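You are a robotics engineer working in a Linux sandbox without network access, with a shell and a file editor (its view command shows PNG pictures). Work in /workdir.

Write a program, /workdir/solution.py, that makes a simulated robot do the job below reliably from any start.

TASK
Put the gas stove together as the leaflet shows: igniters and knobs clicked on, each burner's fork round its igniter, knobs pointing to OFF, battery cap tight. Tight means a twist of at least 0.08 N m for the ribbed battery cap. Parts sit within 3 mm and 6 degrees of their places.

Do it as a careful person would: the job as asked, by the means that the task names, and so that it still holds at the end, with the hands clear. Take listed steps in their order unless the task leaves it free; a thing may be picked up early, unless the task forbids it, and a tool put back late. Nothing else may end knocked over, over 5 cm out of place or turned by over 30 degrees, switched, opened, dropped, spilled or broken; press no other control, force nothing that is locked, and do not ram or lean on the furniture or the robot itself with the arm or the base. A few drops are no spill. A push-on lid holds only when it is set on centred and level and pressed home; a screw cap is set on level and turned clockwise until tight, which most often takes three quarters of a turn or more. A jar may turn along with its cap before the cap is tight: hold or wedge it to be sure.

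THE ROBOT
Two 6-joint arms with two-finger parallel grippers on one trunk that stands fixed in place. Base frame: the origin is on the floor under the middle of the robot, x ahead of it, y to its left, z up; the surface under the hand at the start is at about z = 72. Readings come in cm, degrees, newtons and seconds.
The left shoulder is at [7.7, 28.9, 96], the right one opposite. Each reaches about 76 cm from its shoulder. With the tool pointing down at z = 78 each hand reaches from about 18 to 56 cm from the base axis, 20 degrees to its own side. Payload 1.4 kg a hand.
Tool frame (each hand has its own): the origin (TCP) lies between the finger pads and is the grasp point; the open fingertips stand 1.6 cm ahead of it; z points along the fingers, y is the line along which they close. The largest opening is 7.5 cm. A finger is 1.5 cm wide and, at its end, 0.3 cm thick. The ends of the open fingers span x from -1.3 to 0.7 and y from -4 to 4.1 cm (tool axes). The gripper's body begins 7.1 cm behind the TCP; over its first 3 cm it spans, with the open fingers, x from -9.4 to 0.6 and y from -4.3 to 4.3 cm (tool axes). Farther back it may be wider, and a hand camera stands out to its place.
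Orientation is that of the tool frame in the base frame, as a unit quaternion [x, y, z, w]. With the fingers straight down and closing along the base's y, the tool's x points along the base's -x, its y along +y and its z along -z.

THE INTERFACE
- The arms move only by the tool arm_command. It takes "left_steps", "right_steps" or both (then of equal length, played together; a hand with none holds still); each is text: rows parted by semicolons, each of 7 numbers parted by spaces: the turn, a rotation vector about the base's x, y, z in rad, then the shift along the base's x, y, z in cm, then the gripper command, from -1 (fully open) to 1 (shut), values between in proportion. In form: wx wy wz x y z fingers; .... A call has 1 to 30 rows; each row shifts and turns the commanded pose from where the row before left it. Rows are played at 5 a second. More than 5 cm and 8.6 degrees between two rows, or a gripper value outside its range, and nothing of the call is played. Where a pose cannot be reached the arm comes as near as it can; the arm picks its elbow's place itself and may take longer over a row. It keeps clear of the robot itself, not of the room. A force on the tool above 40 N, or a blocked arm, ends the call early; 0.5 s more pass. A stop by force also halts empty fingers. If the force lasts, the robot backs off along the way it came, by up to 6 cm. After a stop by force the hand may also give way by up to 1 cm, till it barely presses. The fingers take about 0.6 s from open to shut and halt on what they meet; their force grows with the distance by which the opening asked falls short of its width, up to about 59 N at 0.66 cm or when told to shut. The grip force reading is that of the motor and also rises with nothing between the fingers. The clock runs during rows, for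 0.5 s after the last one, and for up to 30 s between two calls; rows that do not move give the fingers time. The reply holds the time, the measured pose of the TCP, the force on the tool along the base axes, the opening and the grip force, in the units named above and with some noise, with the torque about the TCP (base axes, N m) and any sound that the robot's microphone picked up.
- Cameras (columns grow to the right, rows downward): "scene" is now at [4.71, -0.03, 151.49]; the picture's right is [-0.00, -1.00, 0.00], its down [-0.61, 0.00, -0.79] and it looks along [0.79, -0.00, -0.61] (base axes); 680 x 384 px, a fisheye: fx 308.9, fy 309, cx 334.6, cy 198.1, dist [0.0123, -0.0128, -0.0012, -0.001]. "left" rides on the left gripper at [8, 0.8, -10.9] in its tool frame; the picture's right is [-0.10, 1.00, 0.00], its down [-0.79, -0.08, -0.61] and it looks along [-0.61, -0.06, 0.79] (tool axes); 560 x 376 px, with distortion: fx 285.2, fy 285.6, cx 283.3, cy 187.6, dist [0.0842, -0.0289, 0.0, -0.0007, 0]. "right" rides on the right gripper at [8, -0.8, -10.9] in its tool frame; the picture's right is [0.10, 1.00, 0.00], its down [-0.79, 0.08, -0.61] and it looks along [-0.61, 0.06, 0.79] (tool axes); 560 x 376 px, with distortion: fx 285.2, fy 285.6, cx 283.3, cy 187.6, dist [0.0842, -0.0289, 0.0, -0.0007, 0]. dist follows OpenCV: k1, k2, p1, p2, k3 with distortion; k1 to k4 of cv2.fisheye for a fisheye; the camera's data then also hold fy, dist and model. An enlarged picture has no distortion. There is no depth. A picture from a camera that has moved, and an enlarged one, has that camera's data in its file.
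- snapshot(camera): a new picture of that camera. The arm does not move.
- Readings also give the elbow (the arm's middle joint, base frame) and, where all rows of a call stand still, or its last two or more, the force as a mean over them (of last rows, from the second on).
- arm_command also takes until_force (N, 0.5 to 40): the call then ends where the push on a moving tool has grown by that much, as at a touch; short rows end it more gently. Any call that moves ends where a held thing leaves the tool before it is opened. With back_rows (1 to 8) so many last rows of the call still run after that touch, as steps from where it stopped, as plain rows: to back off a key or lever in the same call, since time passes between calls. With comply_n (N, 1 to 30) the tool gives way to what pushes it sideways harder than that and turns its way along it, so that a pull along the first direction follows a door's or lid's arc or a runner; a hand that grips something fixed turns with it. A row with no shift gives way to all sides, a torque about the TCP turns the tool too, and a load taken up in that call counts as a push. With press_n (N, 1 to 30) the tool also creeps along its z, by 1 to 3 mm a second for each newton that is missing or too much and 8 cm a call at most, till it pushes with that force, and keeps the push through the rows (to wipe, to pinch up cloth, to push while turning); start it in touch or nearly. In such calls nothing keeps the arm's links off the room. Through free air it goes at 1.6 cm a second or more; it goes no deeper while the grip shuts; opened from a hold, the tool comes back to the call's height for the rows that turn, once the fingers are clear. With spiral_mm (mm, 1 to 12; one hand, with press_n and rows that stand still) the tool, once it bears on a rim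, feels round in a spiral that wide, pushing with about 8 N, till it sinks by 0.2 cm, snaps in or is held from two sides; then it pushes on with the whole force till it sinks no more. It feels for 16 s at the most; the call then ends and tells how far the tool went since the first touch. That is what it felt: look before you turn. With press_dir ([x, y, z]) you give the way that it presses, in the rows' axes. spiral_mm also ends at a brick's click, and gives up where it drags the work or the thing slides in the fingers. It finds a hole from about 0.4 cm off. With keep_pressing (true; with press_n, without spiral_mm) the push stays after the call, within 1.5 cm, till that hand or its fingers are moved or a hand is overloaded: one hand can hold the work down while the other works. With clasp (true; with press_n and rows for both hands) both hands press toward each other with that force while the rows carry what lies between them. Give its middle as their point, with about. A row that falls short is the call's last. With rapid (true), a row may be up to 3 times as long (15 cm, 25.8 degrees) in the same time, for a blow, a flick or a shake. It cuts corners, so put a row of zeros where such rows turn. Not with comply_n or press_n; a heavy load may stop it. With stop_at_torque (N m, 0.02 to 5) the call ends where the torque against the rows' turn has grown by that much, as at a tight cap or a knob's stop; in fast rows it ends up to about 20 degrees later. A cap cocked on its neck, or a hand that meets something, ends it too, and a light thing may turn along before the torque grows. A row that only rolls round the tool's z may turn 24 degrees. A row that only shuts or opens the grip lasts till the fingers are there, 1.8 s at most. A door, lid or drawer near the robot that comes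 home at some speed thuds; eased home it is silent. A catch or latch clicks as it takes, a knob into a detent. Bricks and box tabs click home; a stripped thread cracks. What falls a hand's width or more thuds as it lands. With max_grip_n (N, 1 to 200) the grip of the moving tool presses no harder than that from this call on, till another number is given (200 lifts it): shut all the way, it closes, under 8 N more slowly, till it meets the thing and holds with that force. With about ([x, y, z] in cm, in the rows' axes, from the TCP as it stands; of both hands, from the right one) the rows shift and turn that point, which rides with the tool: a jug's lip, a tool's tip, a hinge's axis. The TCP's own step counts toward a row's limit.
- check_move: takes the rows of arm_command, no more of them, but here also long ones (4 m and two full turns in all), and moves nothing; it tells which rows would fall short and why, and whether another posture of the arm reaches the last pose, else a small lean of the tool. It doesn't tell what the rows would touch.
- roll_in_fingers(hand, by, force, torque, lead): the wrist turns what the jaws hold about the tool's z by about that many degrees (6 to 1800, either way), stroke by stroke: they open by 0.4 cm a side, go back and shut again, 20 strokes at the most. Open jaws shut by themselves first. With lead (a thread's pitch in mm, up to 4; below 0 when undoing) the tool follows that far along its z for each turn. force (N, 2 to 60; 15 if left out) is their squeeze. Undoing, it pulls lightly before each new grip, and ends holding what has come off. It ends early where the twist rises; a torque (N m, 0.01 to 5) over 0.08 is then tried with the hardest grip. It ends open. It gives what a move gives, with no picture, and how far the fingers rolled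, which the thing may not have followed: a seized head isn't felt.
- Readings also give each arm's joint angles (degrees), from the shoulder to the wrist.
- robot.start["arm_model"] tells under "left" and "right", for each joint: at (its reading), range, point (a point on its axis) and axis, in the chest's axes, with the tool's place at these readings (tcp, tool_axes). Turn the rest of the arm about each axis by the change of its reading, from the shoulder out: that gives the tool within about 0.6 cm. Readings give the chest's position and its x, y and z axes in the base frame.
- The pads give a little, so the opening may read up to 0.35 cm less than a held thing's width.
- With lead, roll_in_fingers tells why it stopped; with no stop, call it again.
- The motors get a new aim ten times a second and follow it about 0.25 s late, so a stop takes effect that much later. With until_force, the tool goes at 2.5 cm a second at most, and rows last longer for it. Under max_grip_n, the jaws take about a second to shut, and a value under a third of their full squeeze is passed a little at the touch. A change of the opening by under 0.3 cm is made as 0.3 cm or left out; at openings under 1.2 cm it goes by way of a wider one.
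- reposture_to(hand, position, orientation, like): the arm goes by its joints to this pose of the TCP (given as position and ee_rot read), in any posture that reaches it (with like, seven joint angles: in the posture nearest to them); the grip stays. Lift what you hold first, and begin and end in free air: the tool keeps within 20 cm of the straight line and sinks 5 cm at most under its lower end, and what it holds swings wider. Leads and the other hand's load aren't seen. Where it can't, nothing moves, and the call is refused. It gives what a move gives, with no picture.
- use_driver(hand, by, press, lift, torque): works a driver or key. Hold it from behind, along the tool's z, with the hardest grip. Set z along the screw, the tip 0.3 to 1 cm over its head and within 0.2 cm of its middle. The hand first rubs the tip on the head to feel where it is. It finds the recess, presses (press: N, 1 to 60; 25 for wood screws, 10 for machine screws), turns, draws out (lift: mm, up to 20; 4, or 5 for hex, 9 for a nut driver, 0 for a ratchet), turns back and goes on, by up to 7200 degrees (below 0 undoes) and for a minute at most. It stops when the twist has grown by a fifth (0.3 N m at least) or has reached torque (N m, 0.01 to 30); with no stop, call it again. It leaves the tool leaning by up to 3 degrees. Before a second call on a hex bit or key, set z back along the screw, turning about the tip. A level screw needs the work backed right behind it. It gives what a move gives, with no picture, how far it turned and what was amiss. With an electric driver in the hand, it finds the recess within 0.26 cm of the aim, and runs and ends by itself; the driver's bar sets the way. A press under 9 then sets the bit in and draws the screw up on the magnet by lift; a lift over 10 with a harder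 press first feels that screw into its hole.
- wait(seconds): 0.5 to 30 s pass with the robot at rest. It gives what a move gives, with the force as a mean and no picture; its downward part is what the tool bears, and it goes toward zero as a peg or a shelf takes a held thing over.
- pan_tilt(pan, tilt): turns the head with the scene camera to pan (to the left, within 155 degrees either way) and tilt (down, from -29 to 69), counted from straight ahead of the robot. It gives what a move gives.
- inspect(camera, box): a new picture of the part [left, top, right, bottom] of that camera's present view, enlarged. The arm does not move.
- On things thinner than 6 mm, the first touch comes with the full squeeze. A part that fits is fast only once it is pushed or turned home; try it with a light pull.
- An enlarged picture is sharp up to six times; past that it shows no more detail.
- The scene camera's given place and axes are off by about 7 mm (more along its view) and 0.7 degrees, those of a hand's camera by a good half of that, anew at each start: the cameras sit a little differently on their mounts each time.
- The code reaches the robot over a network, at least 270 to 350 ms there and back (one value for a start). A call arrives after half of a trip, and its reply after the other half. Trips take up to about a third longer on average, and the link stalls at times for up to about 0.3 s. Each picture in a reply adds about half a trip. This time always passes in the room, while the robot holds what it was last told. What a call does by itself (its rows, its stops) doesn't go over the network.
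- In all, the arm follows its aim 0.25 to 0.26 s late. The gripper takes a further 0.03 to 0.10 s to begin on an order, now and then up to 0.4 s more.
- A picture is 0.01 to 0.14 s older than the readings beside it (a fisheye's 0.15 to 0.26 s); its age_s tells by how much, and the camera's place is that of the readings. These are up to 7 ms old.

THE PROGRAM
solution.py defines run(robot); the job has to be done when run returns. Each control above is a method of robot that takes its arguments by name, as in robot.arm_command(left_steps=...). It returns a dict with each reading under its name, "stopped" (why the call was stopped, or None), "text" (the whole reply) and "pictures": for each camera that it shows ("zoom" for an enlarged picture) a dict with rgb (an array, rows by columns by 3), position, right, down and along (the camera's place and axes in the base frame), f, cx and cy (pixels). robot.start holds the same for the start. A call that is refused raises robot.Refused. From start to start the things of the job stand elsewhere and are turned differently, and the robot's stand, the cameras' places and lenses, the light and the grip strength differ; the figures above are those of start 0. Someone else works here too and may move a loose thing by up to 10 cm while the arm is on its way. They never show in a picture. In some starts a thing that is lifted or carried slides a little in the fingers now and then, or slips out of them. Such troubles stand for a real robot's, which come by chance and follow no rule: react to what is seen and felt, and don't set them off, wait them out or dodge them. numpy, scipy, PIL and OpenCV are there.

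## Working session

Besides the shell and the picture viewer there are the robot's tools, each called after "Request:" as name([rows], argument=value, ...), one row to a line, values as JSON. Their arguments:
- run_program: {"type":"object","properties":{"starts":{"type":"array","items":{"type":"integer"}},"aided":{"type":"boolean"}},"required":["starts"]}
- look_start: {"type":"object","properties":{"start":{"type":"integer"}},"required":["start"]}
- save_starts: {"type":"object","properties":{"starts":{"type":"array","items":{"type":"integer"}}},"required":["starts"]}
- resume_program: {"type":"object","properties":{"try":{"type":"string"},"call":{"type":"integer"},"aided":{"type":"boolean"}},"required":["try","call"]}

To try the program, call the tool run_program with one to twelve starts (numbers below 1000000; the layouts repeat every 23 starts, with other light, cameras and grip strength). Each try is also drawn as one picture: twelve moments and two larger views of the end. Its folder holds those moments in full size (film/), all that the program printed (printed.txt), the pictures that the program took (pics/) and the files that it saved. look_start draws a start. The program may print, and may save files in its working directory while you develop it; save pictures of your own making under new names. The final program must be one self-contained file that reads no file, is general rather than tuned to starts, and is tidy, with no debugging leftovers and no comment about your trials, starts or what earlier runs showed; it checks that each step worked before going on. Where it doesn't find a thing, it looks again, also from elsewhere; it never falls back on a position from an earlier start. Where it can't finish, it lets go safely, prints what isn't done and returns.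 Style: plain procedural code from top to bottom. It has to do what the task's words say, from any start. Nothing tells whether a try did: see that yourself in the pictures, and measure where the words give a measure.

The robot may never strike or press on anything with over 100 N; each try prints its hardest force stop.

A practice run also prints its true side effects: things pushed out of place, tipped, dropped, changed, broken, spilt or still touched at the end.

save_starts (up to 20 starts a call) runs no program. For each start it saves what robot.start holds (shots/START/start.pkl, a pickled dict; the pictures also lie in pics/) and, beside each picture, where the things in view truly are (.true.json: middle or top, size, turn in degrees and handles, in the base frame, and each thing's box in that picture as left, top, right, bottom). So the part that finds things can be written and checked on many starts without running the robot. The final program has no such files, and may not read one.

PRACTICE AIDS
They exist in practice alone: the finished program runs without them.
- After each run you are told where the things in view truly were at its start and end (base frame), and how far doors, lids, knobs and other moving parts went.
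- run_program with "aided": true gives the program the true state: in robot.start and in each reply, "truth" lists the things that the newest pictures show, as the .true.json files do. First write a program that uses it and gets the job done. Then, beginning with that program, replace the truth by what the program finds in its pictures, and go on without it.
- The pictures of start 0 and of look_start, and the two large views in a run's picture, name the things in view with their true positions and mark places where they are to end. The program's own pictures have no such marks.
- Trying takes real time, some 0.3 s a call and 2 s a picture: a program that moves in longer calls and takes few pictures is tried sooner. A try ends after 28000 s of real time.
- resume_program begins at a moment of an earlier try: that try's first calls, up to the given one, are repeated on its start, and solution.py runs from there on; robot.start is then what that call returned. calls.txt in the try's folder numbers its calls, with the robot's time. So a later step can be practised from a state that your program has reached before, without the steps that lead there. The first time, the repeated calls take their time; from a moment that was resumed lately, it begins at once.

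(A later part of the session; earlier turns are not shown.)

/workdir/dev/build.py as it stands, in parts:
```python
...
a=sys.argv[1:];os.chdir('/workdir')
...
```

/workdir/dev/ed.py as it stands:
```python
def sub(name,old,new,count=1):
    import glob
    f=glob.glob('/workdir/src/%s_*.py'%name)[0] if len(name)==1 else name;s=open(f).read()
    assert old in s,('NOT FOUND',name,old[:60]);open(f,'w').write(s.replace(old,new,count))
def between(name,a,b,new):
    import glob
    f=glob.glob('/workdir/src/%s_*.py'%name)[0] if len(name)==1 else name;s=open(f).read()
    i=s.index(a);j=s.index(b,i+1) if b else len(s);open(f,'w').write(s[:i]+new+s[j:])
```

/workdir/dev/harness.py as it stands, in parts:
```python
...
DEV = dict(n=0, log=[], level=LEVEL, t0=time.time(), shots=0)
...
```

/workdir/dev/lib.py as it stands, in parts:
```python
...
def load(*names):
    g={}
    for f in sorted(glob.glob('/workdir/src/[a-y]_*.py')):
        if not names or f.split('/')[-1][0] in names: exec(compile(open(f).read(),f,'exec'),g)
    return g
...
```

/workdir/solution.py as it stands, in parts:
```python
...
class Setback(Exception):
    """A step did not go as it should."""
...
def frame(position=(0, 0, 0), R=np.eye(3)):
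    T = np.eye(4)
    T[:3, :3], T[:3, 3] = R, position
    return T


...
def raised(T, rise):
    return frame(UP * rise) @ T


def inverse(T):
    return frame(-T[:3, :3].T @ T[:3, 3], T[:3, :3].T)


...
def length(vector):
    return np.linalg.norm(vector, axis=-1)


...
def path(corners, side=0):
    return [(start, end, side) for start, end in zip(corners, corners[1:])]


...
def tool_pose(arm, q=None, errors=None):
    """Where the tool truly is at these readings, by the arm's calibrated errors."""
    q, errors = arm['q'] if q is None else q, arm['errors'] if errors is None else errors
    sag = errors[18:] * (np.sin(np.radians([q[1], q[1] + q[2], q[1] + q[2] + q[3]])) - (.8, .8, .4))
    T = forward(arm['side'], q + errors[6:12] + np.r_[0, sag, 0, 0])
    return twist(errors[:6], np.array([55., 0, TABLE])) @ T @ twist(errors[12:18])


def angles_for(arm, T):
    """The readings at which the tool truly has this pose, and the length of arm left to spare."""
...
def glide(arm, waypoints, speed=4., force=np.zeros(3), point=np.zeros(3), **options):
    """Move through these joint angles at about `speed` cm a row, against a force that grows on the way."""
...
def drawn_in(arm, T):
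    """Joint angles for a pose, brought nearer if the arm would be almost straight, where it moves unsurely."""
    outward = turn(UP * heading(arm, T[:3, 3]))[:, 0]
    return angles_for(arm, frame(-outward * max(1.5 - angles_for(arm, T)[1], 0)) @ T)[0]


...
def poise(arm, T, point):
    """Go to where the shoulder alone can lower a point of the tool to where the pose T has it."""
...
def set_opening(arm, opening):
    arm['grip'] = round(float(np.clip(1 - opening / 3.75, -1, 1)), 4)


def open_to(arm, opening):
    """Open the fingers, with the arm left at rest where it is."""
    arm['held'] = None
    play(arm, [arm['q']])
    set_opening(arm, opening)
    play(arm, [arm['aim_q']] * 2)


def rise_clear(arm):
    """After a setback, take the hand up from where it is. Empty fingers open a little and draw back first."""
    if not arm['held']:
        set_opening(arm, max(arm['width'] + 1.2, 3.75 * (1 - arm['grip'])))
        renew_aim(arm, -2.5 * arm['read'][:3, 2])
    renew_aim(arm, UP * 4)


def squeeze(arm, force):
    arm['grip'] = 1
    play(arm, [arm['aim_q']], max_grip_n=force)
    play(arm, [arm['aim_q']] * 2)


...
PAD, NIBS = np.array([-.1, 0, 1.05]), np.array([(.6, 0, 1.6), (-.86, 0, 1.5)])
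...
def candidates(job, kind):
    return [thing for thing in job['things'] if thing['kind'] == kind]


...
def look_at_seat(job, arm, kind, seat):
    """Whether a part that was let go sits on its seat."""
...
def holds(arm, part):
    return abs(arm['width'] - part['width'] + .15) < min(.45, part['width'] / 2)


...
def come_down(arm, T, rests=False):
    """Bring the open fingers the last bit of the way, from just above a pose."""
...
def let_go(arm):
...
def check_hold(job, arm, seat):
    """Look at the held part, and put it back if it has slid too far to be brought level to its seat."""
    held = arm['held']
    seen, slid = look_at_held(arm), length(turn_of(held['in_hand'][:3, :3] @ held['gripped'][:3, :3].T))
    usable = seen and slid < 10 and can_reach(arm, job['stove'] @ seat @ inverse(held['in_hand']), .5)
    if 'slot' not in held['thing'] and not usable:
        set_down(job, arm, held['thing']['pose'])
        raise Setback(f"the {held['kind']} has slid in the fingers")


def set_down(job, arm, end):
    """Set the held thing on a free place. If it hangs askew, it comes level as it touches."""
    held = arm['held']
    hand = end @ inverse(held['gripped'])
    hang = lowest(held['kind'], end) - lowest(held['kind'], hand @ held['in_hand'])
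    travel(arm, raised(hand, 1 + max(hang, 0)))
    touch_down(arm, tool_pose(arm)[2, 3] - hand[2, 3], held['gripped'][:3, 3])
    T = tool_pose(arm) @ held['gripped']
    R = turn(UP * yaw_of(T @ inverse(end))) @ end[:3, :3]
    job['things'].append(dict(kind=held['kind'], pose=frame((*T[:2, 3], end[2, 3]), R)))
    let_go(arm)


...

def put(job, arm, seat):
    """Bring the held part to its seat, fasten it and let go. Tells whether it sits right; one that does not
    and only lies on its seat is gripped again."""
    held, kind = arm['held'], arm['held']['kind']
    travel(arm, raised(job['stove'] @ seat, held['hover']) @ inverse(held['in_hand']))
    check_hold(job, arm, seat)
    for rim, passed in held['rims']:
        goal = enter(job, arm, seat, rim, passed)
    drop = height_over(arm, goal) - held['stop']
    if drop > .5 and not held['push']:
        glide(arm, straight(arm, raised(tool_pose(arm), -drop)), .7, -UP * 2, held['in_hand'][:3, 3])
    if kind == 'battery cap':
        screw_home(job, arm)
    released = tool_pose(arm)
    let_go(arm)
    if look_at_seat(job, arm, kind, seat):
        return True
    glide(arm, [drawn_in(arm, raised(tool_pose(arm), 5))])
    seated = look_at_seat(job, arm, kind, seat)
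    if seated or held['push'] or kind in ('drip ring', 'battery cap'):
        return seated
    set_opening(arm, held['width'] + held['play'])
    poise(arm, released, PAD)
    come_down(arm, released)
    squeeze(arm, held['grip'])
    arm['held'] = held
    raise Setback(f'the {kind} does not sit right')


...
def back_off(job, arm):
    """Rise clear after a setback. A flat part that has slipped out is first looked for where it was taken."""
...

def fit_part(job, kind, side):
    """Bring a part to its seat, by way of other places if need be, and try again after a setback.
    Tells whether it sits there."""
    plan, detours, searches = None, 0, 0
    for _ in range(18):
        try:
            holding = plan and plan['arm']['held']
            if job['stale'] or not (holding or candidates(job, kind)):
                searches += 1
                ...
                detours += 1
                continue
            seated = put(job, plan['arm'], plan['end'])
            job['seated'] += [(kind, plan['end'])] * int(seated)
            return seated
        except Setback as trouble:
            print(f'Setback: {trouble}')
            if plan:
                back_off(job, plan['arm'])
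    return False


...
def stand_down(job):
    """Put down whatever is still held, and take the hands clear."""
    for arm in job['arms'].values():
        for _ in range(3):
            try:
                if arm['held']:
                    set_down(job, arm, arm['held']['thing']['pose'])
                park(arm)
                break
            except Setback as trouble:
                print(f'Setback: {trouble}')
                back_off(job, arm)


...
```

View /tmp/m.png

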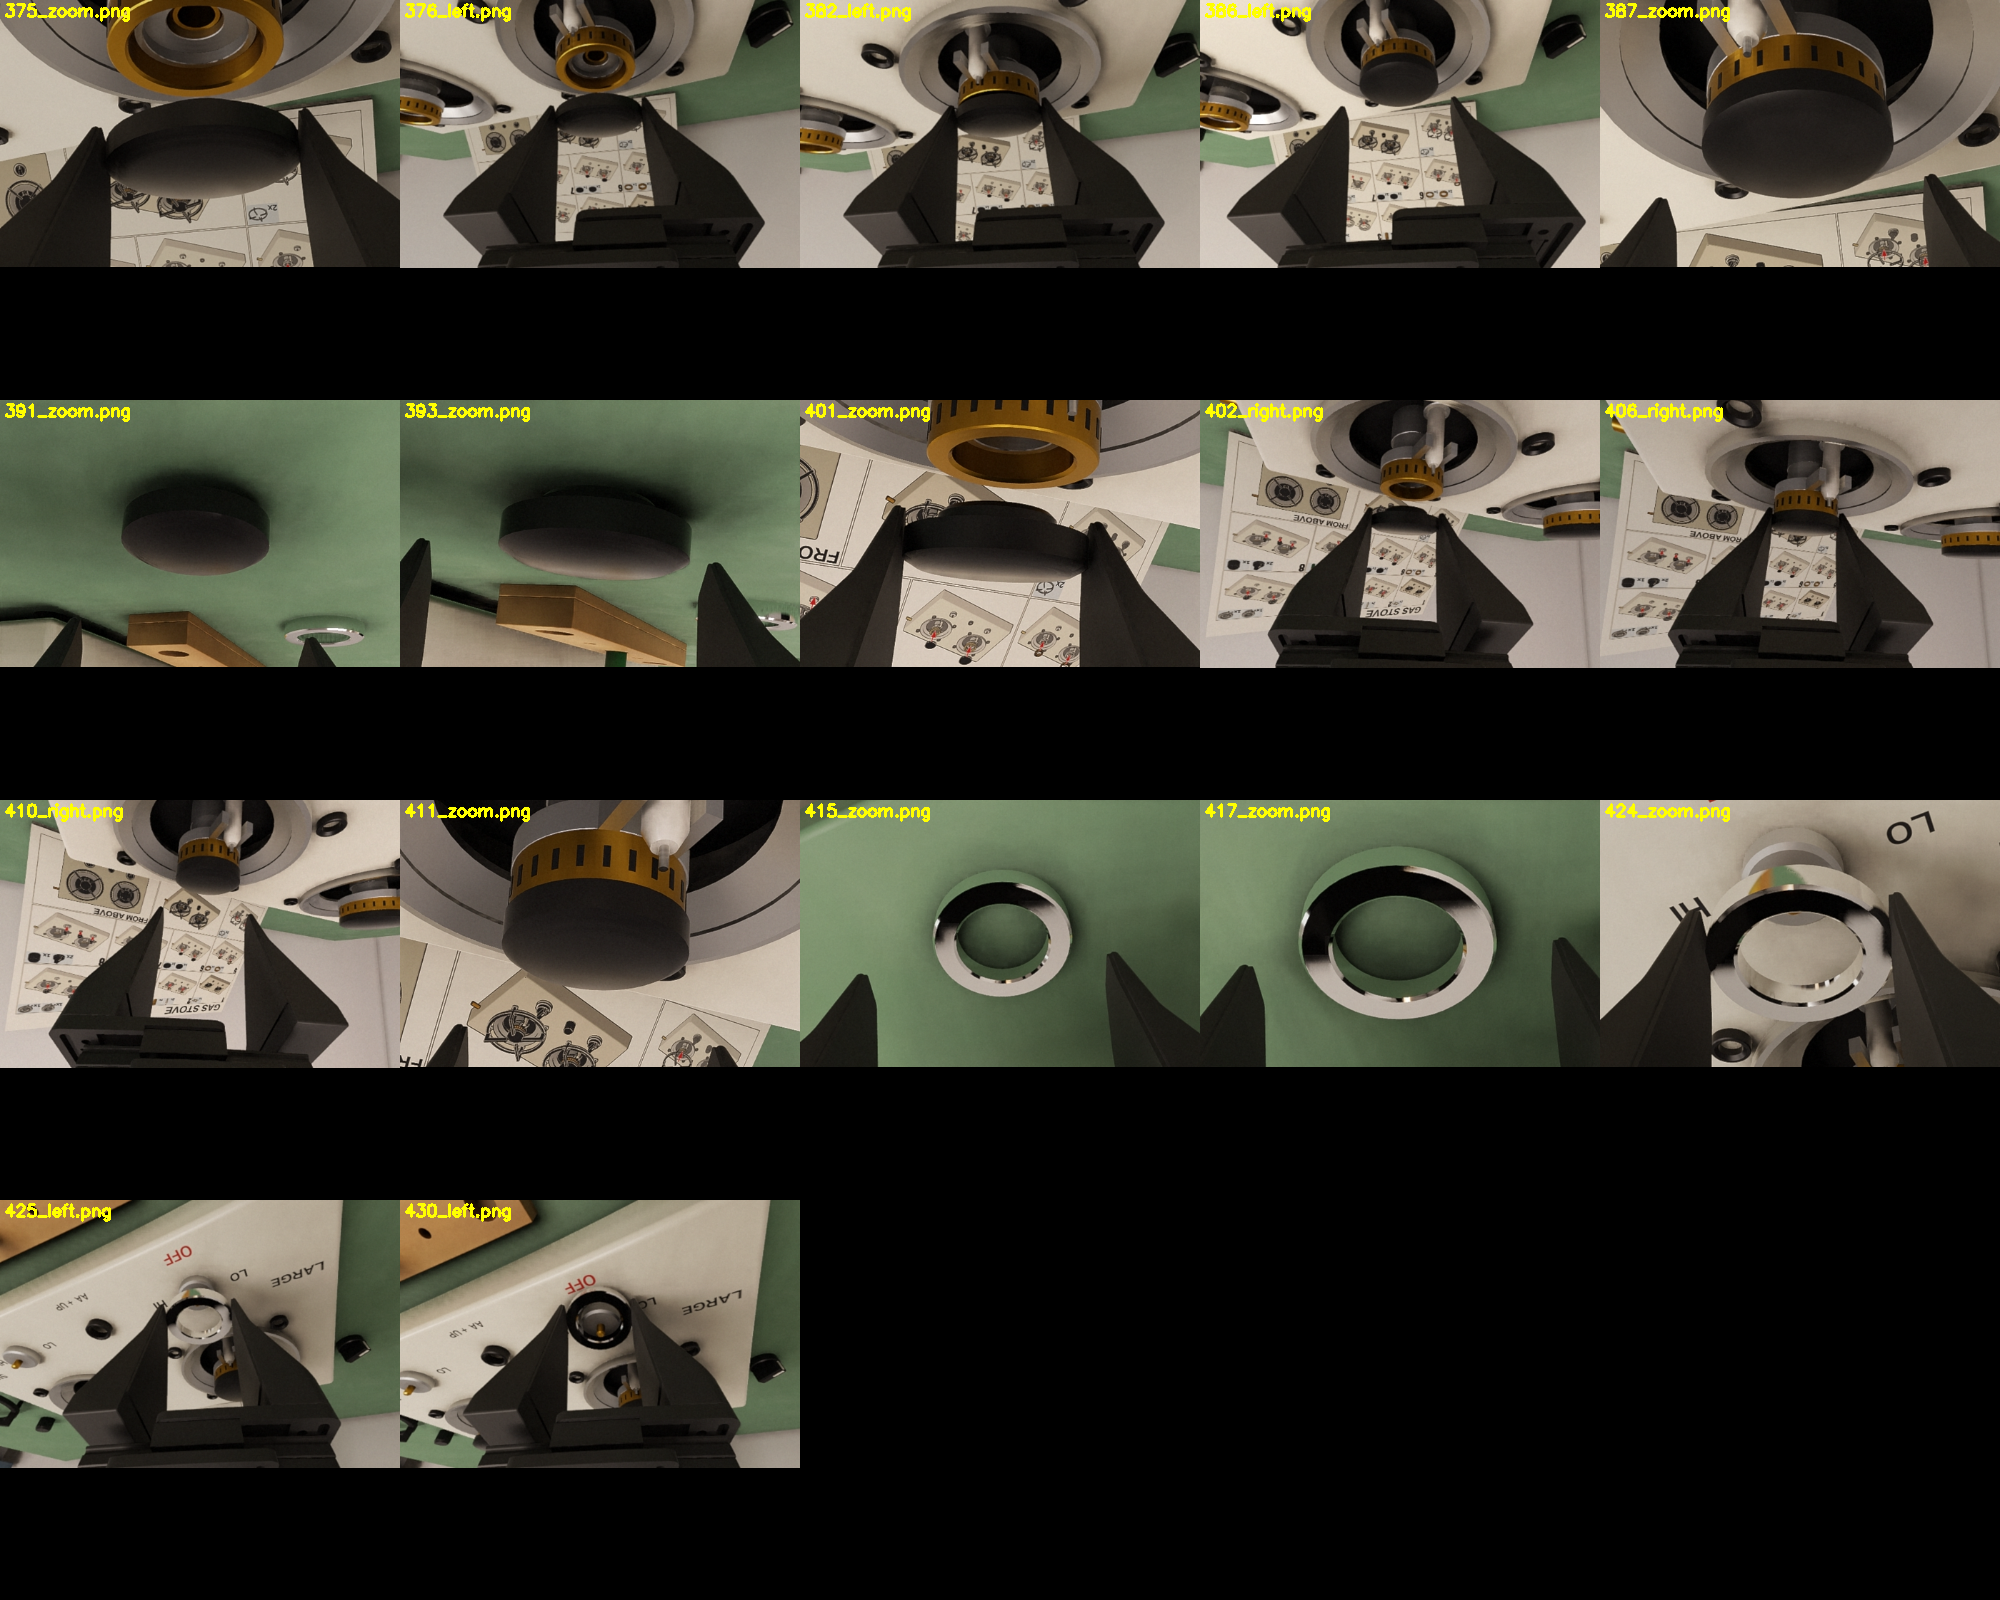

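```bash
cd /workdir/runs/045_start120; python - <<'EOF'
import glob,cv2,numpy as np,json
fs=sorted(glob.glob('pics/*.png'),key=lambda f:int(f.split('/')[1].split('_')[0]))
n=lambda f:int(f.split('/')[1].split('_')[0])
sel=[f for f in fs if 430<=n(f)][:15]
ims=[]
for f in sel:
    im=cv2.imread(f);im=cv2.resize(im,(640,430));cv2.putText(im,f[5:],(4,20),0,.7,(0,255,255),2);ims.append(im)
cv2.imwrite('/tmp/m.png',np.vstack([np.hstack(ims[i:i+3]) for i in range(0,12,3)]))
print([f for f in fs if n(f)>1380][-12:])
EOF
```

```text
['pics/1408_left.png', 'pics/1411_zoom.png', 'pics/1415_zoom.png', 'pics/1416_left.png', 'pics/1420_left.png', 'pics/1422_zoom.png', 'pics/1428_left.png', 'pics/1430_zoom.png', 'pics/1435_left.png', 'pics/1437_zoom.png', 'pics/1439_left.png', 'pics/1441_zoom.png']
```

View /tmp/m.png

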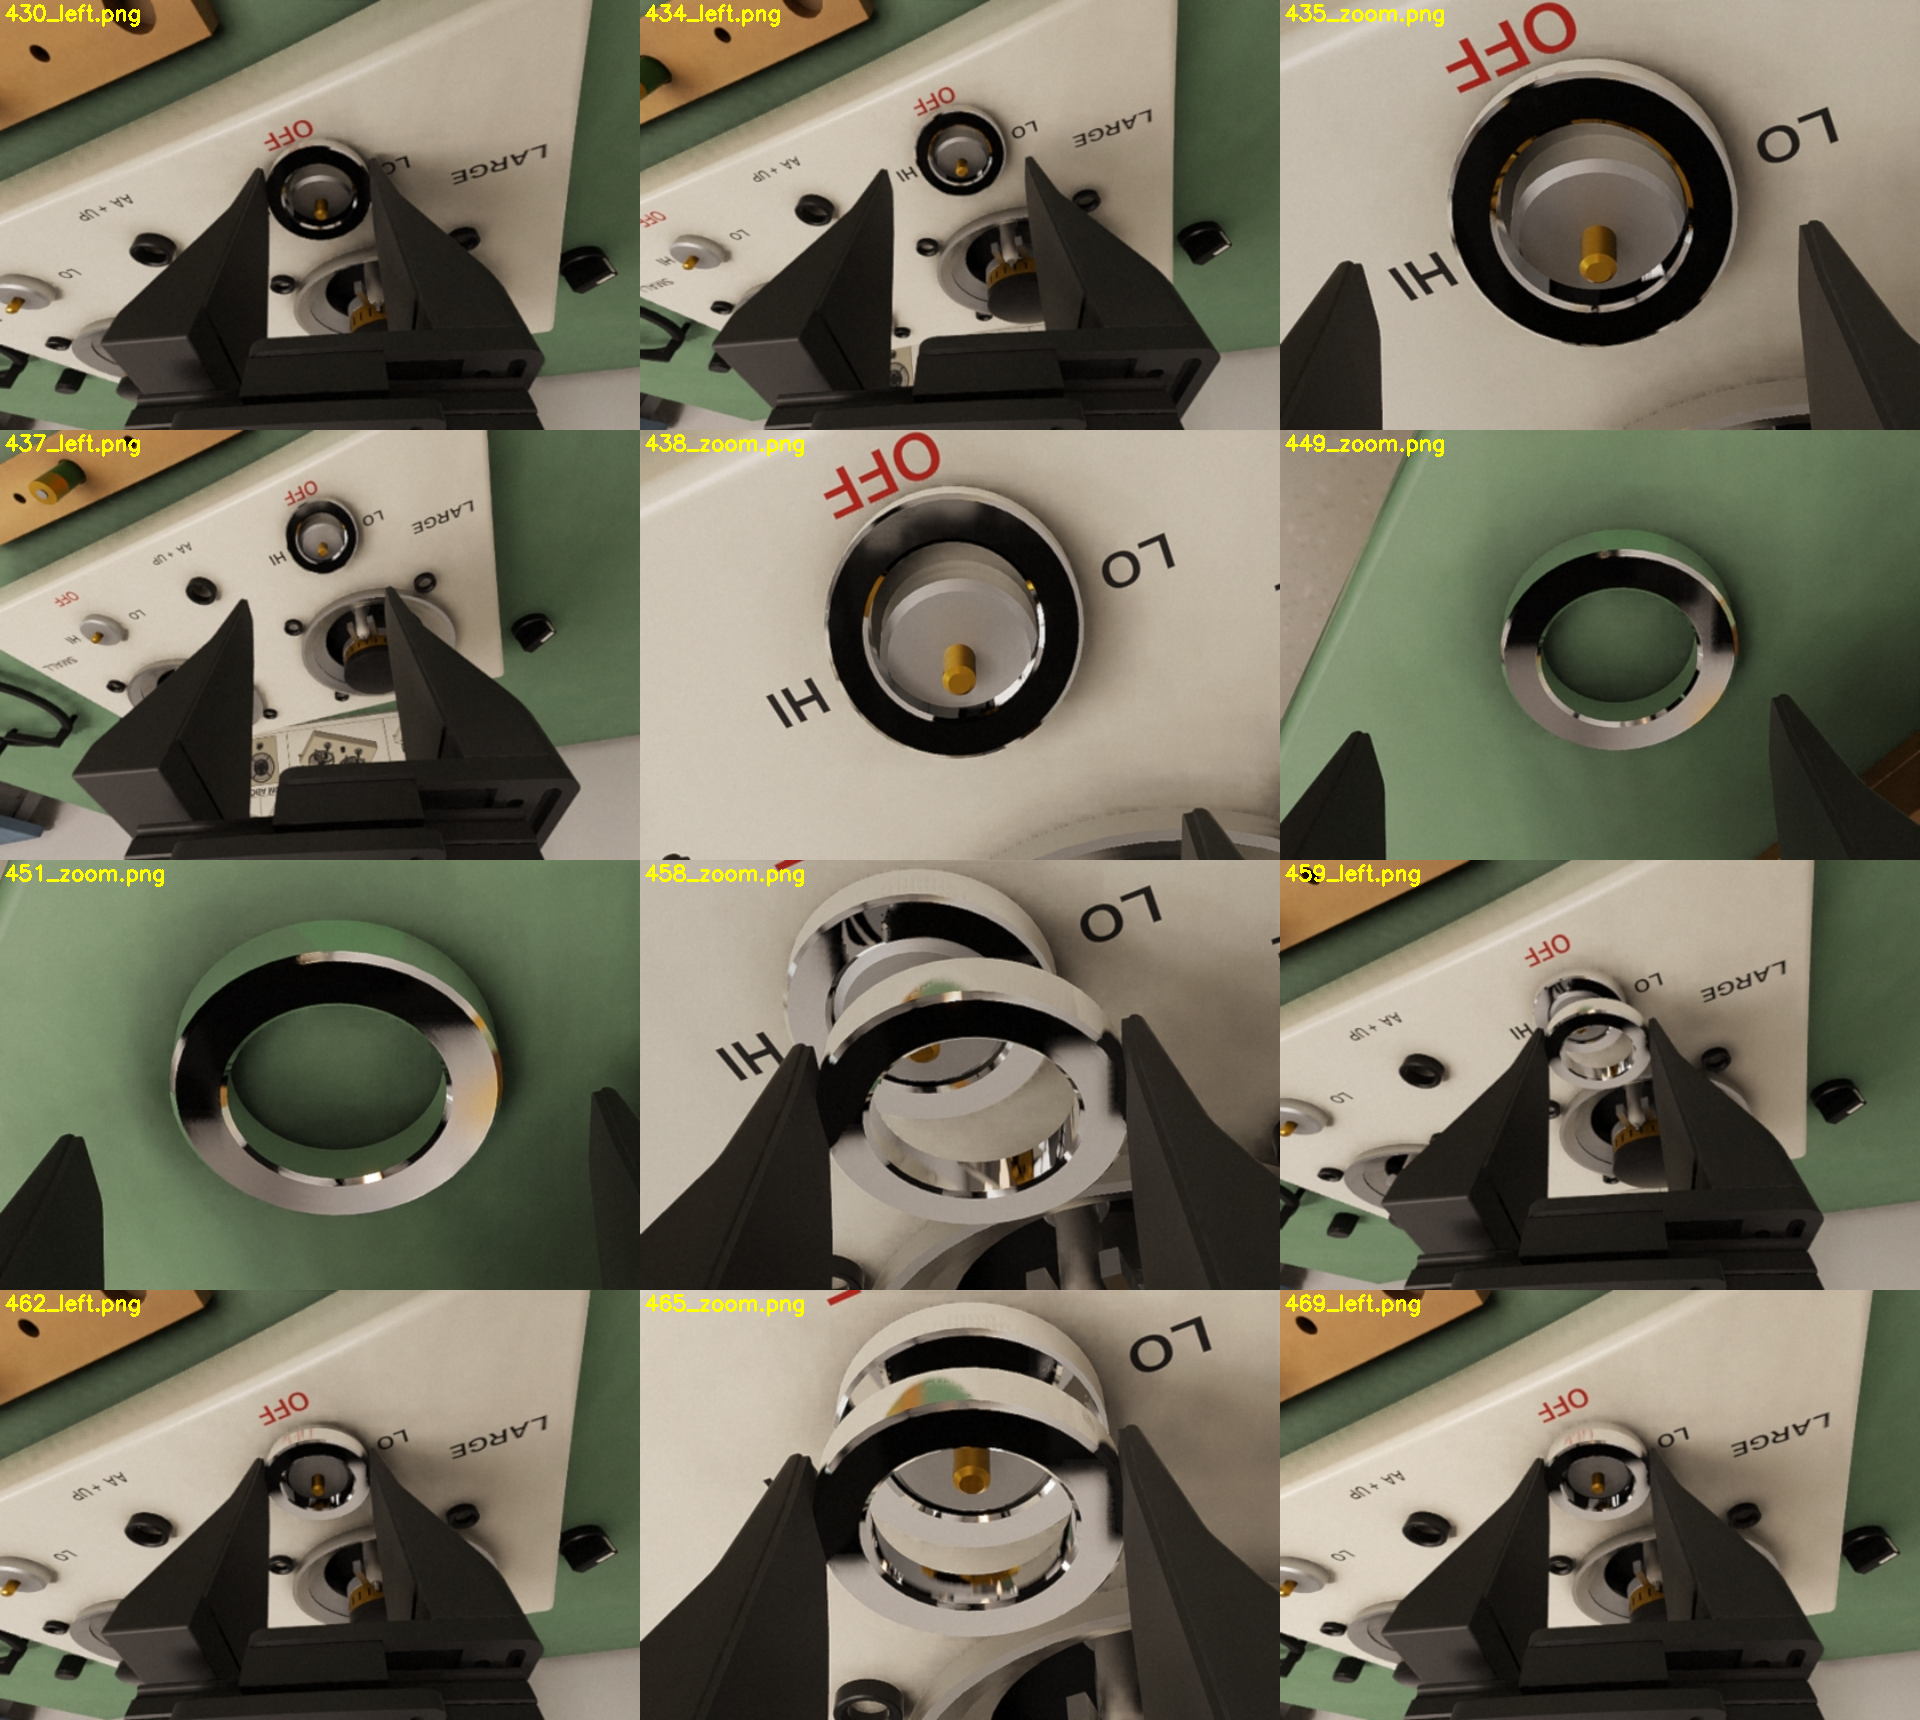

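```bash
cd /workdir/dev; python - <<'EOF'
from ed import *
between('i','''    released = tool_pose(arm)
    let_go(arm)
    if look_at_seat''',None,'''    released = tool_pose(arm)
    let_go(arm)
    for _ in range(3):
        if look_at_seat(job, arm, kind, seat):
            return True
        glide(arm, [drawn_in(arm, raised(tool_pose(arm), 5))])
        seated = look_at_seat(job, arm, kind, seat)
        if seated or held['push'] or kind in ('drip ring', 'battery cap'):
            return seated
        if grip_again(arm, held, released):
            raise Setback(f'the {kind} does not sit right')
    return look_at_seat(job, arm, kind, seat)
''')
sub('i','''def put(job, arm, seat):''','''def grip_again(arm, held, released):
    """Take a part again where it was let go. Tells whether the fingers have it; if not, they rise clear."""
    try:
        set_opening(arm, held['width'] + held['play'])
        poise(arm, released, PAD)
        come_down(arm, released)
        squeeze(arm, held['grip'])
        if holds(arm, held):
            arm['held'] = held
            return True
    except Setback as trouble:
        print(f'Setback: {trouble}')
    set_opening(arm, held['width'] + min(held['play'], 1.2))
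    rise_clear(arm)
    return False


def put(job, arm, seat):''')
sub('i','''        set_down(job, arm, held['thing']['pose'])
''','''        put_back(job, arm)
''')
sub('i','''pose=frame((*T[:2, 3], end[2, 3]), R)))
    let_go(arm)
''','''pose=frame((*T[:2, 3], end[2, 3]), R), meant=end[:2, 3]))
    let_go(arm)


def put_back(job, arm):
    """Set the held thing down where it was taken, less any drift from the last time that it was set down."""
    thing = arm['held']['thing']
    drift = thing['pose'][:2, 3] - thing.get('meant', thing['pose'][:2, 3])
    set_down(job, arm, frame(np.r_[-drift * (length(drift) < 3), 0]) @ thing['pose'])
''')
sub('z','''                    set_down(job, arm, arm['held']['thing']['pose'])
''','''                    put_back(job, arm)
''')
sub('z','''def fit_part(job, kind, side):''','''def slipped_home(job, arm, held, seat):
    """Whether a part that has slipped out of the fingers over its seat has dropped into place and needs nothing more."""
    near = length(held['thing']['last'][:2] - (job['stove'] @ seat)[:2, 3]) < 2
    if not near or held['kind'] == 'battery cap' or held['push'] and not held['clicked']:
        return False
    open_to(arm, held['width'] + held['play'])
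    if not look_at_seat(job, arm, held['kind'], seat):
        return False
    for key in ('things', 'fallen'):
        job[key] = [thing for thing in job[key] if thing is not held['thing']]
    job['seated'].append((held['kind'], seat))
    return True


def fit_part(job, kind, side):''')
sub('z','''                back_off(job, plan['arm'])
            if DEV''','''                arm, held = plan['arm'], plan['arm']['held']
                back_off(job, arm)
                if held and not arm['held'] and not plan['fetch'] and slipped_home(job, arm, held, plan['end']):
                    return True
            if DEV''')
EOF
cd ..; python dev/build.py --final; diff dev/final_045.py solution.py; cat > dev/mock.py <<'EOF'
import sys,pickle,glob;sys.path.insert(0,'/workdir')
import numpy as np, solution as S
from solution import *
def fresh():
    job=pickle.load(open('/workdir/runs/044_start10/state0200.pkl','rb'));job['robot']=None;return job
log=[]
for name in ('travel','glide','poise','come_down','touch_down','renew_aim','play','make_room'):
    setattr(S,name,lambda *a,_n=name,**k: log.append(_n))
S.come_over=lambda job,plan: True
S.look_at_held=lambda arm: True
def take(job,plan):
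    arm=plan['arm'];G=inverse(plan['grasp']);arm['held']=dict(plan['part'],kind=plan['thing']['kind'],thing=plan['thing'],in_hand=G,gripped=G,depth=1,clicked=False)
    arm['width']=plan['part']['width']-.1;arm['q']=angles_for(arm,job['stove']@plan['end']@plan['grasp'])[0];job['things']=[t for t in job['things'] if t is not plan['thing']];log.append('take')
S.take=take
def scenario(name,looks,squeeze,enter):
    log.clear();job=fresh();it=iter(looks);S.look_at_seat=lambda *a: (log.append('look'),next(it))[1];S.squeeze=squeeze;S.enter=enter
    n=len(job['seated']);r=S.fit_part(job,'bezel',-1)
    print(name,'->',r,len(job['seated'])-n,len(candidates(job,'bezel')),[a['held'] is None for a in job['arms'].values()],' '.join(log))
ok=lambda job,arm,seat,*a: job['stove']@seat
def slip(arm,f): arm['width']=0;raise Setback('left the tool')
scenario('plain',[True],None,ok)
scenario('slip on regrip',[False,False,True],slip,ok)
scenario('regrip',[False,False,True],lambda a,f:None,ok)
scenario('never',[False]*9,slip,ok)
def lost(job,arm,seat,*a): arm['width']=0;raise Setback('left the tool')
scenario('slip at seat',[True],None,lost)
c=[0]
def once(job,arm,seat,*a):
    c[0]+=1
    return lost(job,arm,seat) if c[0]==1 else ok(job,arm,seat)
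scenario('slip elsewhere',[False,True],None,once)
seq=iter([False,False,True]);S.look_at_held=lambda arm: next(seq)
S.next_move0=S.next_move
def travel(arm,T): arm['q']=angles_for(arm,T)[0];log.append('travel%s'%T[:2,3].round(1))
S.travel=travel
scenario('put back',[True],None,ok)
EOF
python dev/mock.py; python - <<'EOF'
import cv2,numpy as np
ims=[cv2.imread(f'/workdir/runs/045_start{s}/film.png')[600:1000,:660] for s in (171,118,122)]
cv2.imwrite('/tmp/m.png',np.hstack(ims))
EOF
ls runs/045_start171/film
```

```text
unused {'run'}
built 2140 lines
1858c1858
<         set_down(job, arm, held['thing']['pose'])
---
>         put_back(job, arm)
1871c1871
<     job['things'].append(dict(kind=held['kind'], pose=frame((*T[:2, 3], end[2, 3]), R)))
---
>     job['things'].append(dict(kind=held['kind'], pose=frame((*T[:2, 3], end[2, 3]), R), meant=end[:2, 3]))
1874a1875,1881
> def put_back(job, arm):
>     """Set the held thing down where it was taken, less any drift from the last time that it was set down."""
>     thing = arm['held']['thing']
>     drift = thing['pose'][:2, 3] - thing.get('meant', thing['pose'][:2, 3])
>     set_down(job, arm, frame(np.r_[-drift * (length(drift) < 3), 0]) @ thing['pose'])
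> 
> 
1962a1970,1986
> def grip_again(arm, held, released):
>     """Take a part again where it was let go. Tells whether the fingers have it; if not, they rise clear."""
>     try:
>         set_opening(arm, held['width'] + held['play'])
>         poise(arm, released, PAD)
>         come_down(arm, released)
>         squeeze(arm, held['grip'])
>         if holds(arm, held):
>             arm['held'] = held
>             return True
>     except Setback as trouble:
>         print(f'Setback: {trouble}')
>     set_opening(arm, held['width'] + min(held['play'], 1.2))
>     rise_clear(arm)
>     return False
> 
> 
1978,1989c2002,2011
<     if look_at_seat(job, arm, kind, seat):
<         return True
<     glide(arm, [drawn_in(arm, raised(tool_pose(arm), 5))])
<     seated = look_at_seat(job, arm, kind, seat)
<     if seated or held['push'] or kind in ('drip ring', 'battery cap'):
<         return seated
<     set_opening(arm, held['width'] + held['play'])
<     poise(arm, released, PAD)
<     come_down(arm, released)
<     squeeze(arm, held['grip'])
<     arm['held'] = held
<     raise Setback(f'the {kind} does not sit right')
---
>     for _ in range(3):
>         if look_at_seat(job, arm, kind, seat):
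>             return True
>         glide(arm, [drawn_in(arm, raised(tool_pose(arm), 5))])
>         seated = look_at_seat(job, arm, kind, seat)
>         if seated or held['push'] or kind in ('drip ring', 'battery cap'):
>             return seated
>         if grip_again(arm, held, released):
>             raise Setback(f'the {kind} does not sit right')
>     return look_at_seat(job, arm, kind, seat)
2020a2043,2056
> def slipped_home(job, arm, held, seat):
>     """Whether a part that has slipped out of the fingers over its seat has dropped into place and needs nothing more."""
>     near = length(held['thing']['last'][:2] - (job['stove'] @ seat)[:2, 3]) < 2
>     if not near or held['kind'] == 'battery cap' or held['push'] and not held['clicked']:
>         return False
>     open_to(arm, held['width'] + held['play'])
>     if not look_at_seat(job, arm, held['kind'], seat):
>         return False
>     for key in ('things', 'fallen'):
>         job[key] = [thing for thing in job[key] if thing is not held['thing']]
>     job['seated'].append((held['kind'], seat))
>     return True
> 
> 
2055c2091,2094
<                 back_off(job, plan['arm'])
---
>                 arm, held = plan['arm'], plan['arm']['held']
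>                 back_off(job, arm)
>                 if held and not arm['held'] and not plan['fetch'] and slipped_home(job, arm, held, plan['end']):
>                     return True
2075c2114
<                     set_down(job, arm, arm['held']['thing']['pose'])
---
>                     put_back(job, arm)
plain -> True 1 1 [True, True] take travel play play glide look
Setback: left the tool
slip on regrip -> True 1 1 [True, True] take travel play play glide look glide look poise come_down renew_aim renew_aim look
Setback: the bezel does not sit right
regrip -> True 1 1 [True, True] take travel play play glide look glide look poise come_down renew_aim travel play play glide look
Setback: left the tool
Setback: left the tool
Setback: left the tool
never -> False 0 1 [True, True] take travel play play glide look glide look poise come_down renew_aim renew_aim look glide look poise come_down renew_aim renew_aim look glide look poise come_down renew_aim renew_aim look
Setback: left the tool
slip at seat -> True 1 1 [True, True] take travel renew_aim renew_aim play play look
Setback: left the tool
slip elsewhere -> True 1 1 [True, True] take travel renew_aim renew_aim play play look take travel play play glide look
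Setback: the bezel has slid in the fingers
Setback: the bezel has slid in the fingers
put back -> True 1 1 [True, True] take travel[34.4 49.8] travel[21.8 59. ] touch_down play play glide renew_aim renew_aim take travel[34.4 49.8] travel[21.8 59. ] touch_down play play glide renew_aim renew_aim take travel[34.4 49.8] glide play play glide look
00_0s.png
01_53s.png
02_97s.png
03_146s.png
04_209s.png
05_299s.png
06_466s.png
07_642s.png
08_840s.png
09_982s.png
10_1148s.png
11_1338s.png
```

View /tmp/m.png

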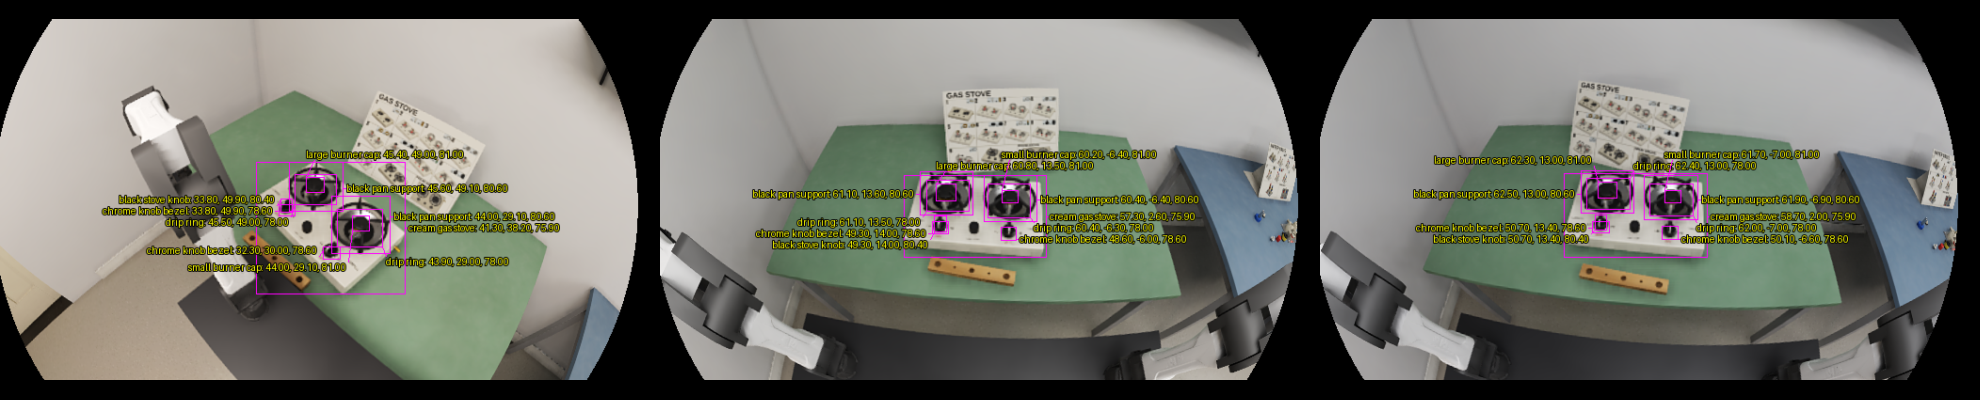

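```bash
cd /workdir; cp -r src dev/src_046; cp solution.py dev/final_046.py; grep -c "# dev" solution.py
```

```text
0
```

Request:
run_program(starts=[138,124,126,129])

```text
start 138: the program ran to its end; ended at 1653 s after 817 calls; force stops 0; side effects: none; picture: runs/046_start138/film.png
truly, at the start (base frame, cm): cream gas stove middle [61.2, 4.7, 75.9], turned -85.0 degrees; brass mixer tube middle [36.6, 14.8, 74.6], turned -75.0 degrees; drip ring middle [41.0, 45.6, 72.9], turned -88.0 degrees; large burner head middle [58.4, 33.6, 73.4], turned -64.0 degrees; large flame ring middle [49.2, 33.0, 72.6], turned -89.0 degrees; large burner cap middle [37.1, 31.5, 72.7], turned -92.0 degrees; black pan support middle [62.6, 52.5, 74.4], turned -97.0 degrees; chrome knob bezel middle [34.8, 23.2, 72.4], turned -78.0 degrees; brass mixer tube middle [41.9, -4.5, 74.6], turned -75.0 degrees; drip ring middle [44.8, -42.6, 72.9], turned -107.0 degrees; small burner head middle [56.9, -28.3, 73.4], turned -82.0 degrees; small flame ring middle [46.8, -23.9, 72.6], turned -99.0 degrees; small burner cap middle [36.7, -22.2, 72.7], turned -84.0 degrees; black pan support middle [64.9, -43.3, 74.4], turned -92.0 degrees; chrome knob bezel middle [39.3, -14.3, 72.4], turned -102.0 degrees; green igniter battery middle [39.3, 5.1, 75.1], turned -75.0 degrees
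truly, at the end (base frame, cm): cream gas stove middle [61.2, 4.7, 75.9], turned -85.0 degrees; drip ring middle [63.7, 16.0, 78.0], turned -92.0 degrees; large burner head middle [63.2, 16.0, 78.6], turned -85.0 degrees; large flame ring middle [63.9, 16.0, 80.2], turned -109.0 degrees; large burner cap middle [63.8, 16.0, 81.0], turned -111.0 degrees; black pan support middle [44.0, -24.3, 74.4], turned -179.0 degrees; chrome knob bezel middle [51.9, 15.1, 78.6], turned -93.0 degrees; drip ring middle [65.3, -3.8, 78.0], turned -137.0 degrees; small burner head middle [64.6, -4.0, 78.6], turned -85.0 degrees; small flame ring middle [65.2, -3.9, 80.2], turned -84.0 degrees; small burner cap middle [65.2, -4.0, 81.0], turned -16.0 degrees; black pan support middle [64.9, -43.3, 74.4], turned -92.0 degrees; chrome knob bezel middle [53.6, -4.9, 78.6], turned -102.0 degrees; green igniter battery middle [52.8, 5.2, 77.7], turned -80.0 degrees; white igniter middle [60.0, 15.7, 78.2], turned -59.0 degrees; black stove knob middle [52.0, 15.0, 80.4], turned -85.0 degrees
Setback: the bezel has slid in the fingers
Setback: the bezel has slid in the fingers
Setback: the bezel has slid in the fingers
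Setback: the bezel has slid in the fingers
Setback: the bezel has slid in the fingers
Setback: the bezel has slid in the fingers
Setback: the bezel has slid in the fingers
Setback: the knob is not where it was
Setback: the battery cap is out of reach
Setback: the battery cap is out of reach
Setback: the battery cap is out of reach
Setback: the battery cap is out of reach
Setback: the battery cap is out of reach
Setback: the battery cap is out of reach
Not done: the battery cap in the middle
Not done: the pan support on the left
Not done: the pan support on the right

start 124: the program ran to its end; ended at 1583 s after 822 calls; force stops 0; side effects: none; picture: runs/046_start124/film.png
truly, at the start (base frame, cm): cream gas stove middle [61.2, 6.1, 75.9], turned -83.0 degrees; brass mixer tube middle [36.8, 18.0, 74.6], turned -94.0 degrees; drip ring middle [42.3, 47.7, 72.9], turned -105.0 degrees; large burner head middle [60.1, 36.7, 73.4], turned -77.0 degrees; large flame ring middle [49.9, 34.4, 72.6], turned -85.0 degrees; large burner cap middle [35.3, 33.2, 72.7], turned -80.0 degrees; black pan support middle [62.7, 52.3, 74.4], turned -87.0 degrees; chrome knob bezel middle [38.9, 24.8, 72.4], turned -91.0 degrees; brass mixer tube middle [35.3, -2.0, 74.6], turned -94.0 degrees; drip ring middle [41.1, -37.2, 72.9], turned -105.0 degrees; small burner head middle [60.7, -22.5, 73.4], turned -66.0 degrees; small flame ring middle [51.8, -23.0, 72.6], turned -92.0 degrees; small burner cap middle [39.9, -22.4, 72.7], turned -101.0 degrees; black pan support middle [60.9, -39.6, 74.4], turned -97.0 degrees; chrome knob bezel middle [40.9, -10.3, 72.4], turned -59.0 degrees; green igniter battery middle [36.0, 8.0, 75.1], turned -94.0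 degrees
truly, at the end (base frame, cm): cream gas stove middle [61.2, 6.1, 75.9], turned -83.0 degrees; drip ring middle [63.4, 17.5, 78.0], turned -87.0 degrees; large burner head middle [62.6, 17.4, 78.6], turned -83.0 degrees; large flame ring middle [63.3, 17.4, 80.2], turned -103.0 degrees; large burner cap middle [63.2, 17.4, 81.0], turned -99.0 degrees; black pan support middle [63.3, 17.5, 80.6], turned -173.0 degrees; chrome knob bezel middle [51.6, 16.1, 78.6], turned -98.0 degrees; drip ring middle [65.9, -2.4, 78.0], turned -139.0 degrees; small burner head middle [65.0, -2.4, 78.6], turned -81.0 degrees; small flame ring middle [65.7, -2.3, 80.2], turned -77.0 degrees; small burner cap middle [65.7, -2.3, 81.0], turned -88.0 degrees; black pan support middle [65.7, -2.3, 80.6], turned 7.0 degrees; chrome knob bezel middle [54.0, -3.7, 78.6], turned -60.0 degrees; white igniter middle [59.6, 17.1, 78.2], turned -78.0 degrees; black stove knob middle [51.6, 16.1, 80.4], turned -83.0 degrees; white igniter middle [62.6, -2.7, 78.2], turned -116.0 degrees
Setback: the bezel has slid in the fingers
Setback: the bezel has slid in the fingers
Setback: the bezel has slid in the fingers

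start 126: the program ran to its end; ended at 1465 s after 722 calls; force stops 2, the hardest at 40 N; side effects: none; picture: runs/046_start126/film.png
truly, at the start (base frame, cm): cream gas stove middle [59.9, 4.4, 75.9], turned -82.0 degrees; brass mixer tube middle [36.1, 14.6, 74.6], turned -88.0 degrees; drip ring middle [41.4, 53.5, 72.9], turned -85.0 degrees; large burner head middle [57.0, 34.7, 73.4], turned -89.0 degrees; large flame ring middle [48.1, 34.8, 72.6], turned -63.0 degrees; large burner cap middle [38.2, 36.7, 72.7], turned -75.0 degrees; black pan support middle [61.6, 50.4, 74.4], turned -96.0 degrees; chrome knob bezel middle [37.2, 24.3, 72.4], turned -112.0 degrees; brass mixer tube middle [36.7, -5.4, 74.6], turned -88.0 degrees; drip ring middle [42.1, -40.2, 72.9], turned -89.0 degrees; small burner head middle [59.0, -23.5, 73.4], turned -90.0 degrees; small flame ring middle [51.4, -25.0, 72.6], turned -113.0 degrees; small burner cap middle [39.9, -24.3, 72.7], turned -96.0 degrees; black pan support middle [60.2, -39.1, 74.4], turned -94.0 degrees; chrome knob bezel middle [36.9, -16.9, 72.4], turned -84.0 degrees; green igniter battery middle [36.4, 4.6, 75.1], turned -88.0 degrees
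truly, at the end (base frame, cm): cream gas stove middle [59.9, 4.4, 75.9], turned -82.0 degrees; drip ring middle [61.8, 15.9, 78.0], turned -90.0 degrees; large burner head middle [61.0, 15.9, 78.6], turned -82.0 degrees; large flame ring middle [61.5, 16.0, 80.2], turned -85.0 degrees; large burner cap middle [61.5, 16.0, 81.0], turned -101.0 degrees; black pan support middle [61.7, 15.9, 80.6], turned -172.0 degrees; chrome knob bezel middle [50.1, 14.4, 78.6], turned -172.0 degrees; drip ring middle [64.7, -3.9, 78.0], turned -103.0 degrees; small burner head middle [63.7, -4.0, 78.6], turned -81.0 degrees; small flame ring middle [64.3, -3.9, 80.2], turned -49.0 degrees; small burner cap middle [64.2, -3.9, 81.0], turned -82.0 degrees; black pan support middle [64.5, -3.9, 80.6], turned 8.0 degrees; chrome knob bezel middle [52.8, -5.5, 78.6], turned -79.0 degrees; white igniter middle [58.1, 15.4, 78.2], turned -70.0 degrees; black stove knob middle [50.1, 14.3, 80.4], turned -82.0 degrees; white igniter middle [61.4, -4.3, 78.2], turned -107.0 degrees
Setback: the small flame ring is not where it was
Setback: stopped in row 4 (left hand): the force on the tool passed its limit at 40 N (the readings are from after the stop); the commanded pose is now the measured one

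start 129: the program ran to its end; ended at 1583 s after 798 calls; force stops 1, the hardest at 40 N; side effects: none; picture: runs/046_start129/film.png
truly, at the start (base frame, cm): cream gas stove middle [60.1, 5.0, 75.9], turned -99.0 degrees; brass mixer tube middle [39.6, 13.3, 74.6], turned -102.0 degrees; drip ring middle [40.8, 48.3, 72.9], turned -85.0 degrees; large burner head middle [57.4, 34.1, 73.4], turned -89.0 degrees; large flame ring middle [47.5, 34.0, 72.6], turned -89.0 degrees; large burner cap middle [39.6, 33.6, 72.7], turned -96.0 degrees; black pan support middle [63.4, 50.4, 74.4], turned -67.0 degrees; chrome knob bezel middle [38.7, 20.5, 72.4], turned -101.0 degrees; brass mixer tube middle [35.3, -6.3, 74.6], turned -102.0 degrees; drip ring middle [41.0, -41.6, 72.9], turned -90.0 degrees; small burner head middle [55.5, -24.9, 73.4], turned -100.0 degrees; small flame ring middle [46.8, -26.6, 72.6], turned -120.0 degrees; small burner cap middle [36.2, -22.3, 72.7], turned -115.0 degrees; black pan support middle [60.1, -39.9, 74.4], turned -93.0 degrees; chrome knob bezel middle [35.7, -14.1, 72.4], turned -87.0 degrees; green igniter battery middle [37.5, 3.5, 75.1], turned -102.0 degrees
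truly, at the end (base frame, cm): cream gas stove middle [60.1, 5.0, 75.9], turned -99.0 degrees; drip ring middle [65.1, 15.5, 78.0], turned -79.0 degrees; large burner head middle [64.5, 15.6, 78.6], turned -99.0 degrees; large flame ring middle [65.1, 15.4, 80.2], turned -109.0 degrees; large burner cap middle [65.2, 15.4, 81.0], turned -115.0 degrees; black pan support middle [65.2, 15.5, 80.6], turned -99.0 degrees; chrome knob bezel middle [53.6, 17.3, 78.6], turned -18.0 degrees; drip ring middle [62.2, -4.4, 78.0], turned -126.0 degrees; small burner head middle [61.4, -4.3, 78.6], turned -101.0 degrees; small flame ring middle [62.1, -4.5, 80.2], turned -101.0 degrees; small burner cap middle [62.1, -4.5, 81.0], turned -86.0 degrees; black pan support middle [62.1, -4.3, 80.6], turned -9.0 degrees; chrome knob bezel middle [50.5, -2.5, 78.6], turned -81.0 degrees; white igniter middle [61.5, 16.0, 78.2], turned -83.0 degrees; black stove knob middle [53.6, 17.3, 80.4], turned -99.0 degrees; white igniter middle [59.1, -3.8, 78.2], turned -120.0 degrees
Setback: stopped in row 4 (right hand): the force on the tool passed its limit at 40 N (the readings are from after the stop); the commanded pose is now the measured one
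Setback: the bezel has slid in the fingers
Setback: the bezel has slid in the fingers
Setback: the bezel has slid in the fingers
```

```bash
cd /workdir/runs/046_start138; python - <<'EOF'
import glob,cv2,numpy as np,json
n=lambda f:int(f.split('/')[1].split('_')[0])
fs=sorted(glob.glob('pics/*.png'),key=n)
print(len(fs),[f[5:-4] for f in fs if 'scene' in f])
def sheet(sel,out,w=330,cols=6):
    ims=[]
    for f in sel:
        im=cv2.imread(f);im=cv2.resize(im,(w,int(w*.72)));cv2.putText(im,f[5:-4],(4,16),0,.55,(0,255,255),2);ims.append(im)
    while len(ims)%cols: ims.append(ims[0]*0)
    cv2.imwrite(out,np.vstack([np.hstack(ims[i:i+cols]) for i in range(0,len(ims),cols)]))
sheet([f for f in fs if 405<=n(f)<=780][:54],'/tmp/m.png')
sheet(fs[-90:-42],'/tmp/m2.png')
EOF
grep -a -o '"[a-z ]*battery cap[^}]*' ../../shots/0/pics/*scene*.true.json | head -2; python - <<'EOF'
import json,glob
for f in glob.glob('/workdir/shots/0/pics/*scene*.true.json'):
    d=json.load(open(f));d=d if isinstance(d,list) else d.get('things',d)
    for t in d:
        if any(k in str(t) for k in('battery cap','knob"',"stove knob",'pan support')): print(str(t)[:200])
EOF
```

```text
234 ['000_scene', '010_scene', '012_scene', '718_scene', '834_scene', '842_scene', '850_scene', '858_scene', '866_scene']
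{'name': 'black pan support', 'centre': [62.6, 52.5, 74.4], 'size': [16.6, 16.6, 4.9], 'yaw': -97.0, 'tilt': 0, 'foot_top_z': [72.0, 76.9]}
{'name': 'black pan support', 'centre': [64.9, -43.3, 74.4], 'size': [16.6, 16.6, 4.9], 'yaw': -92.0, 'tilt': 0, 'foot_top_z': [72.0, 76.9], 'box': [438, 260, 482, 293]}
```

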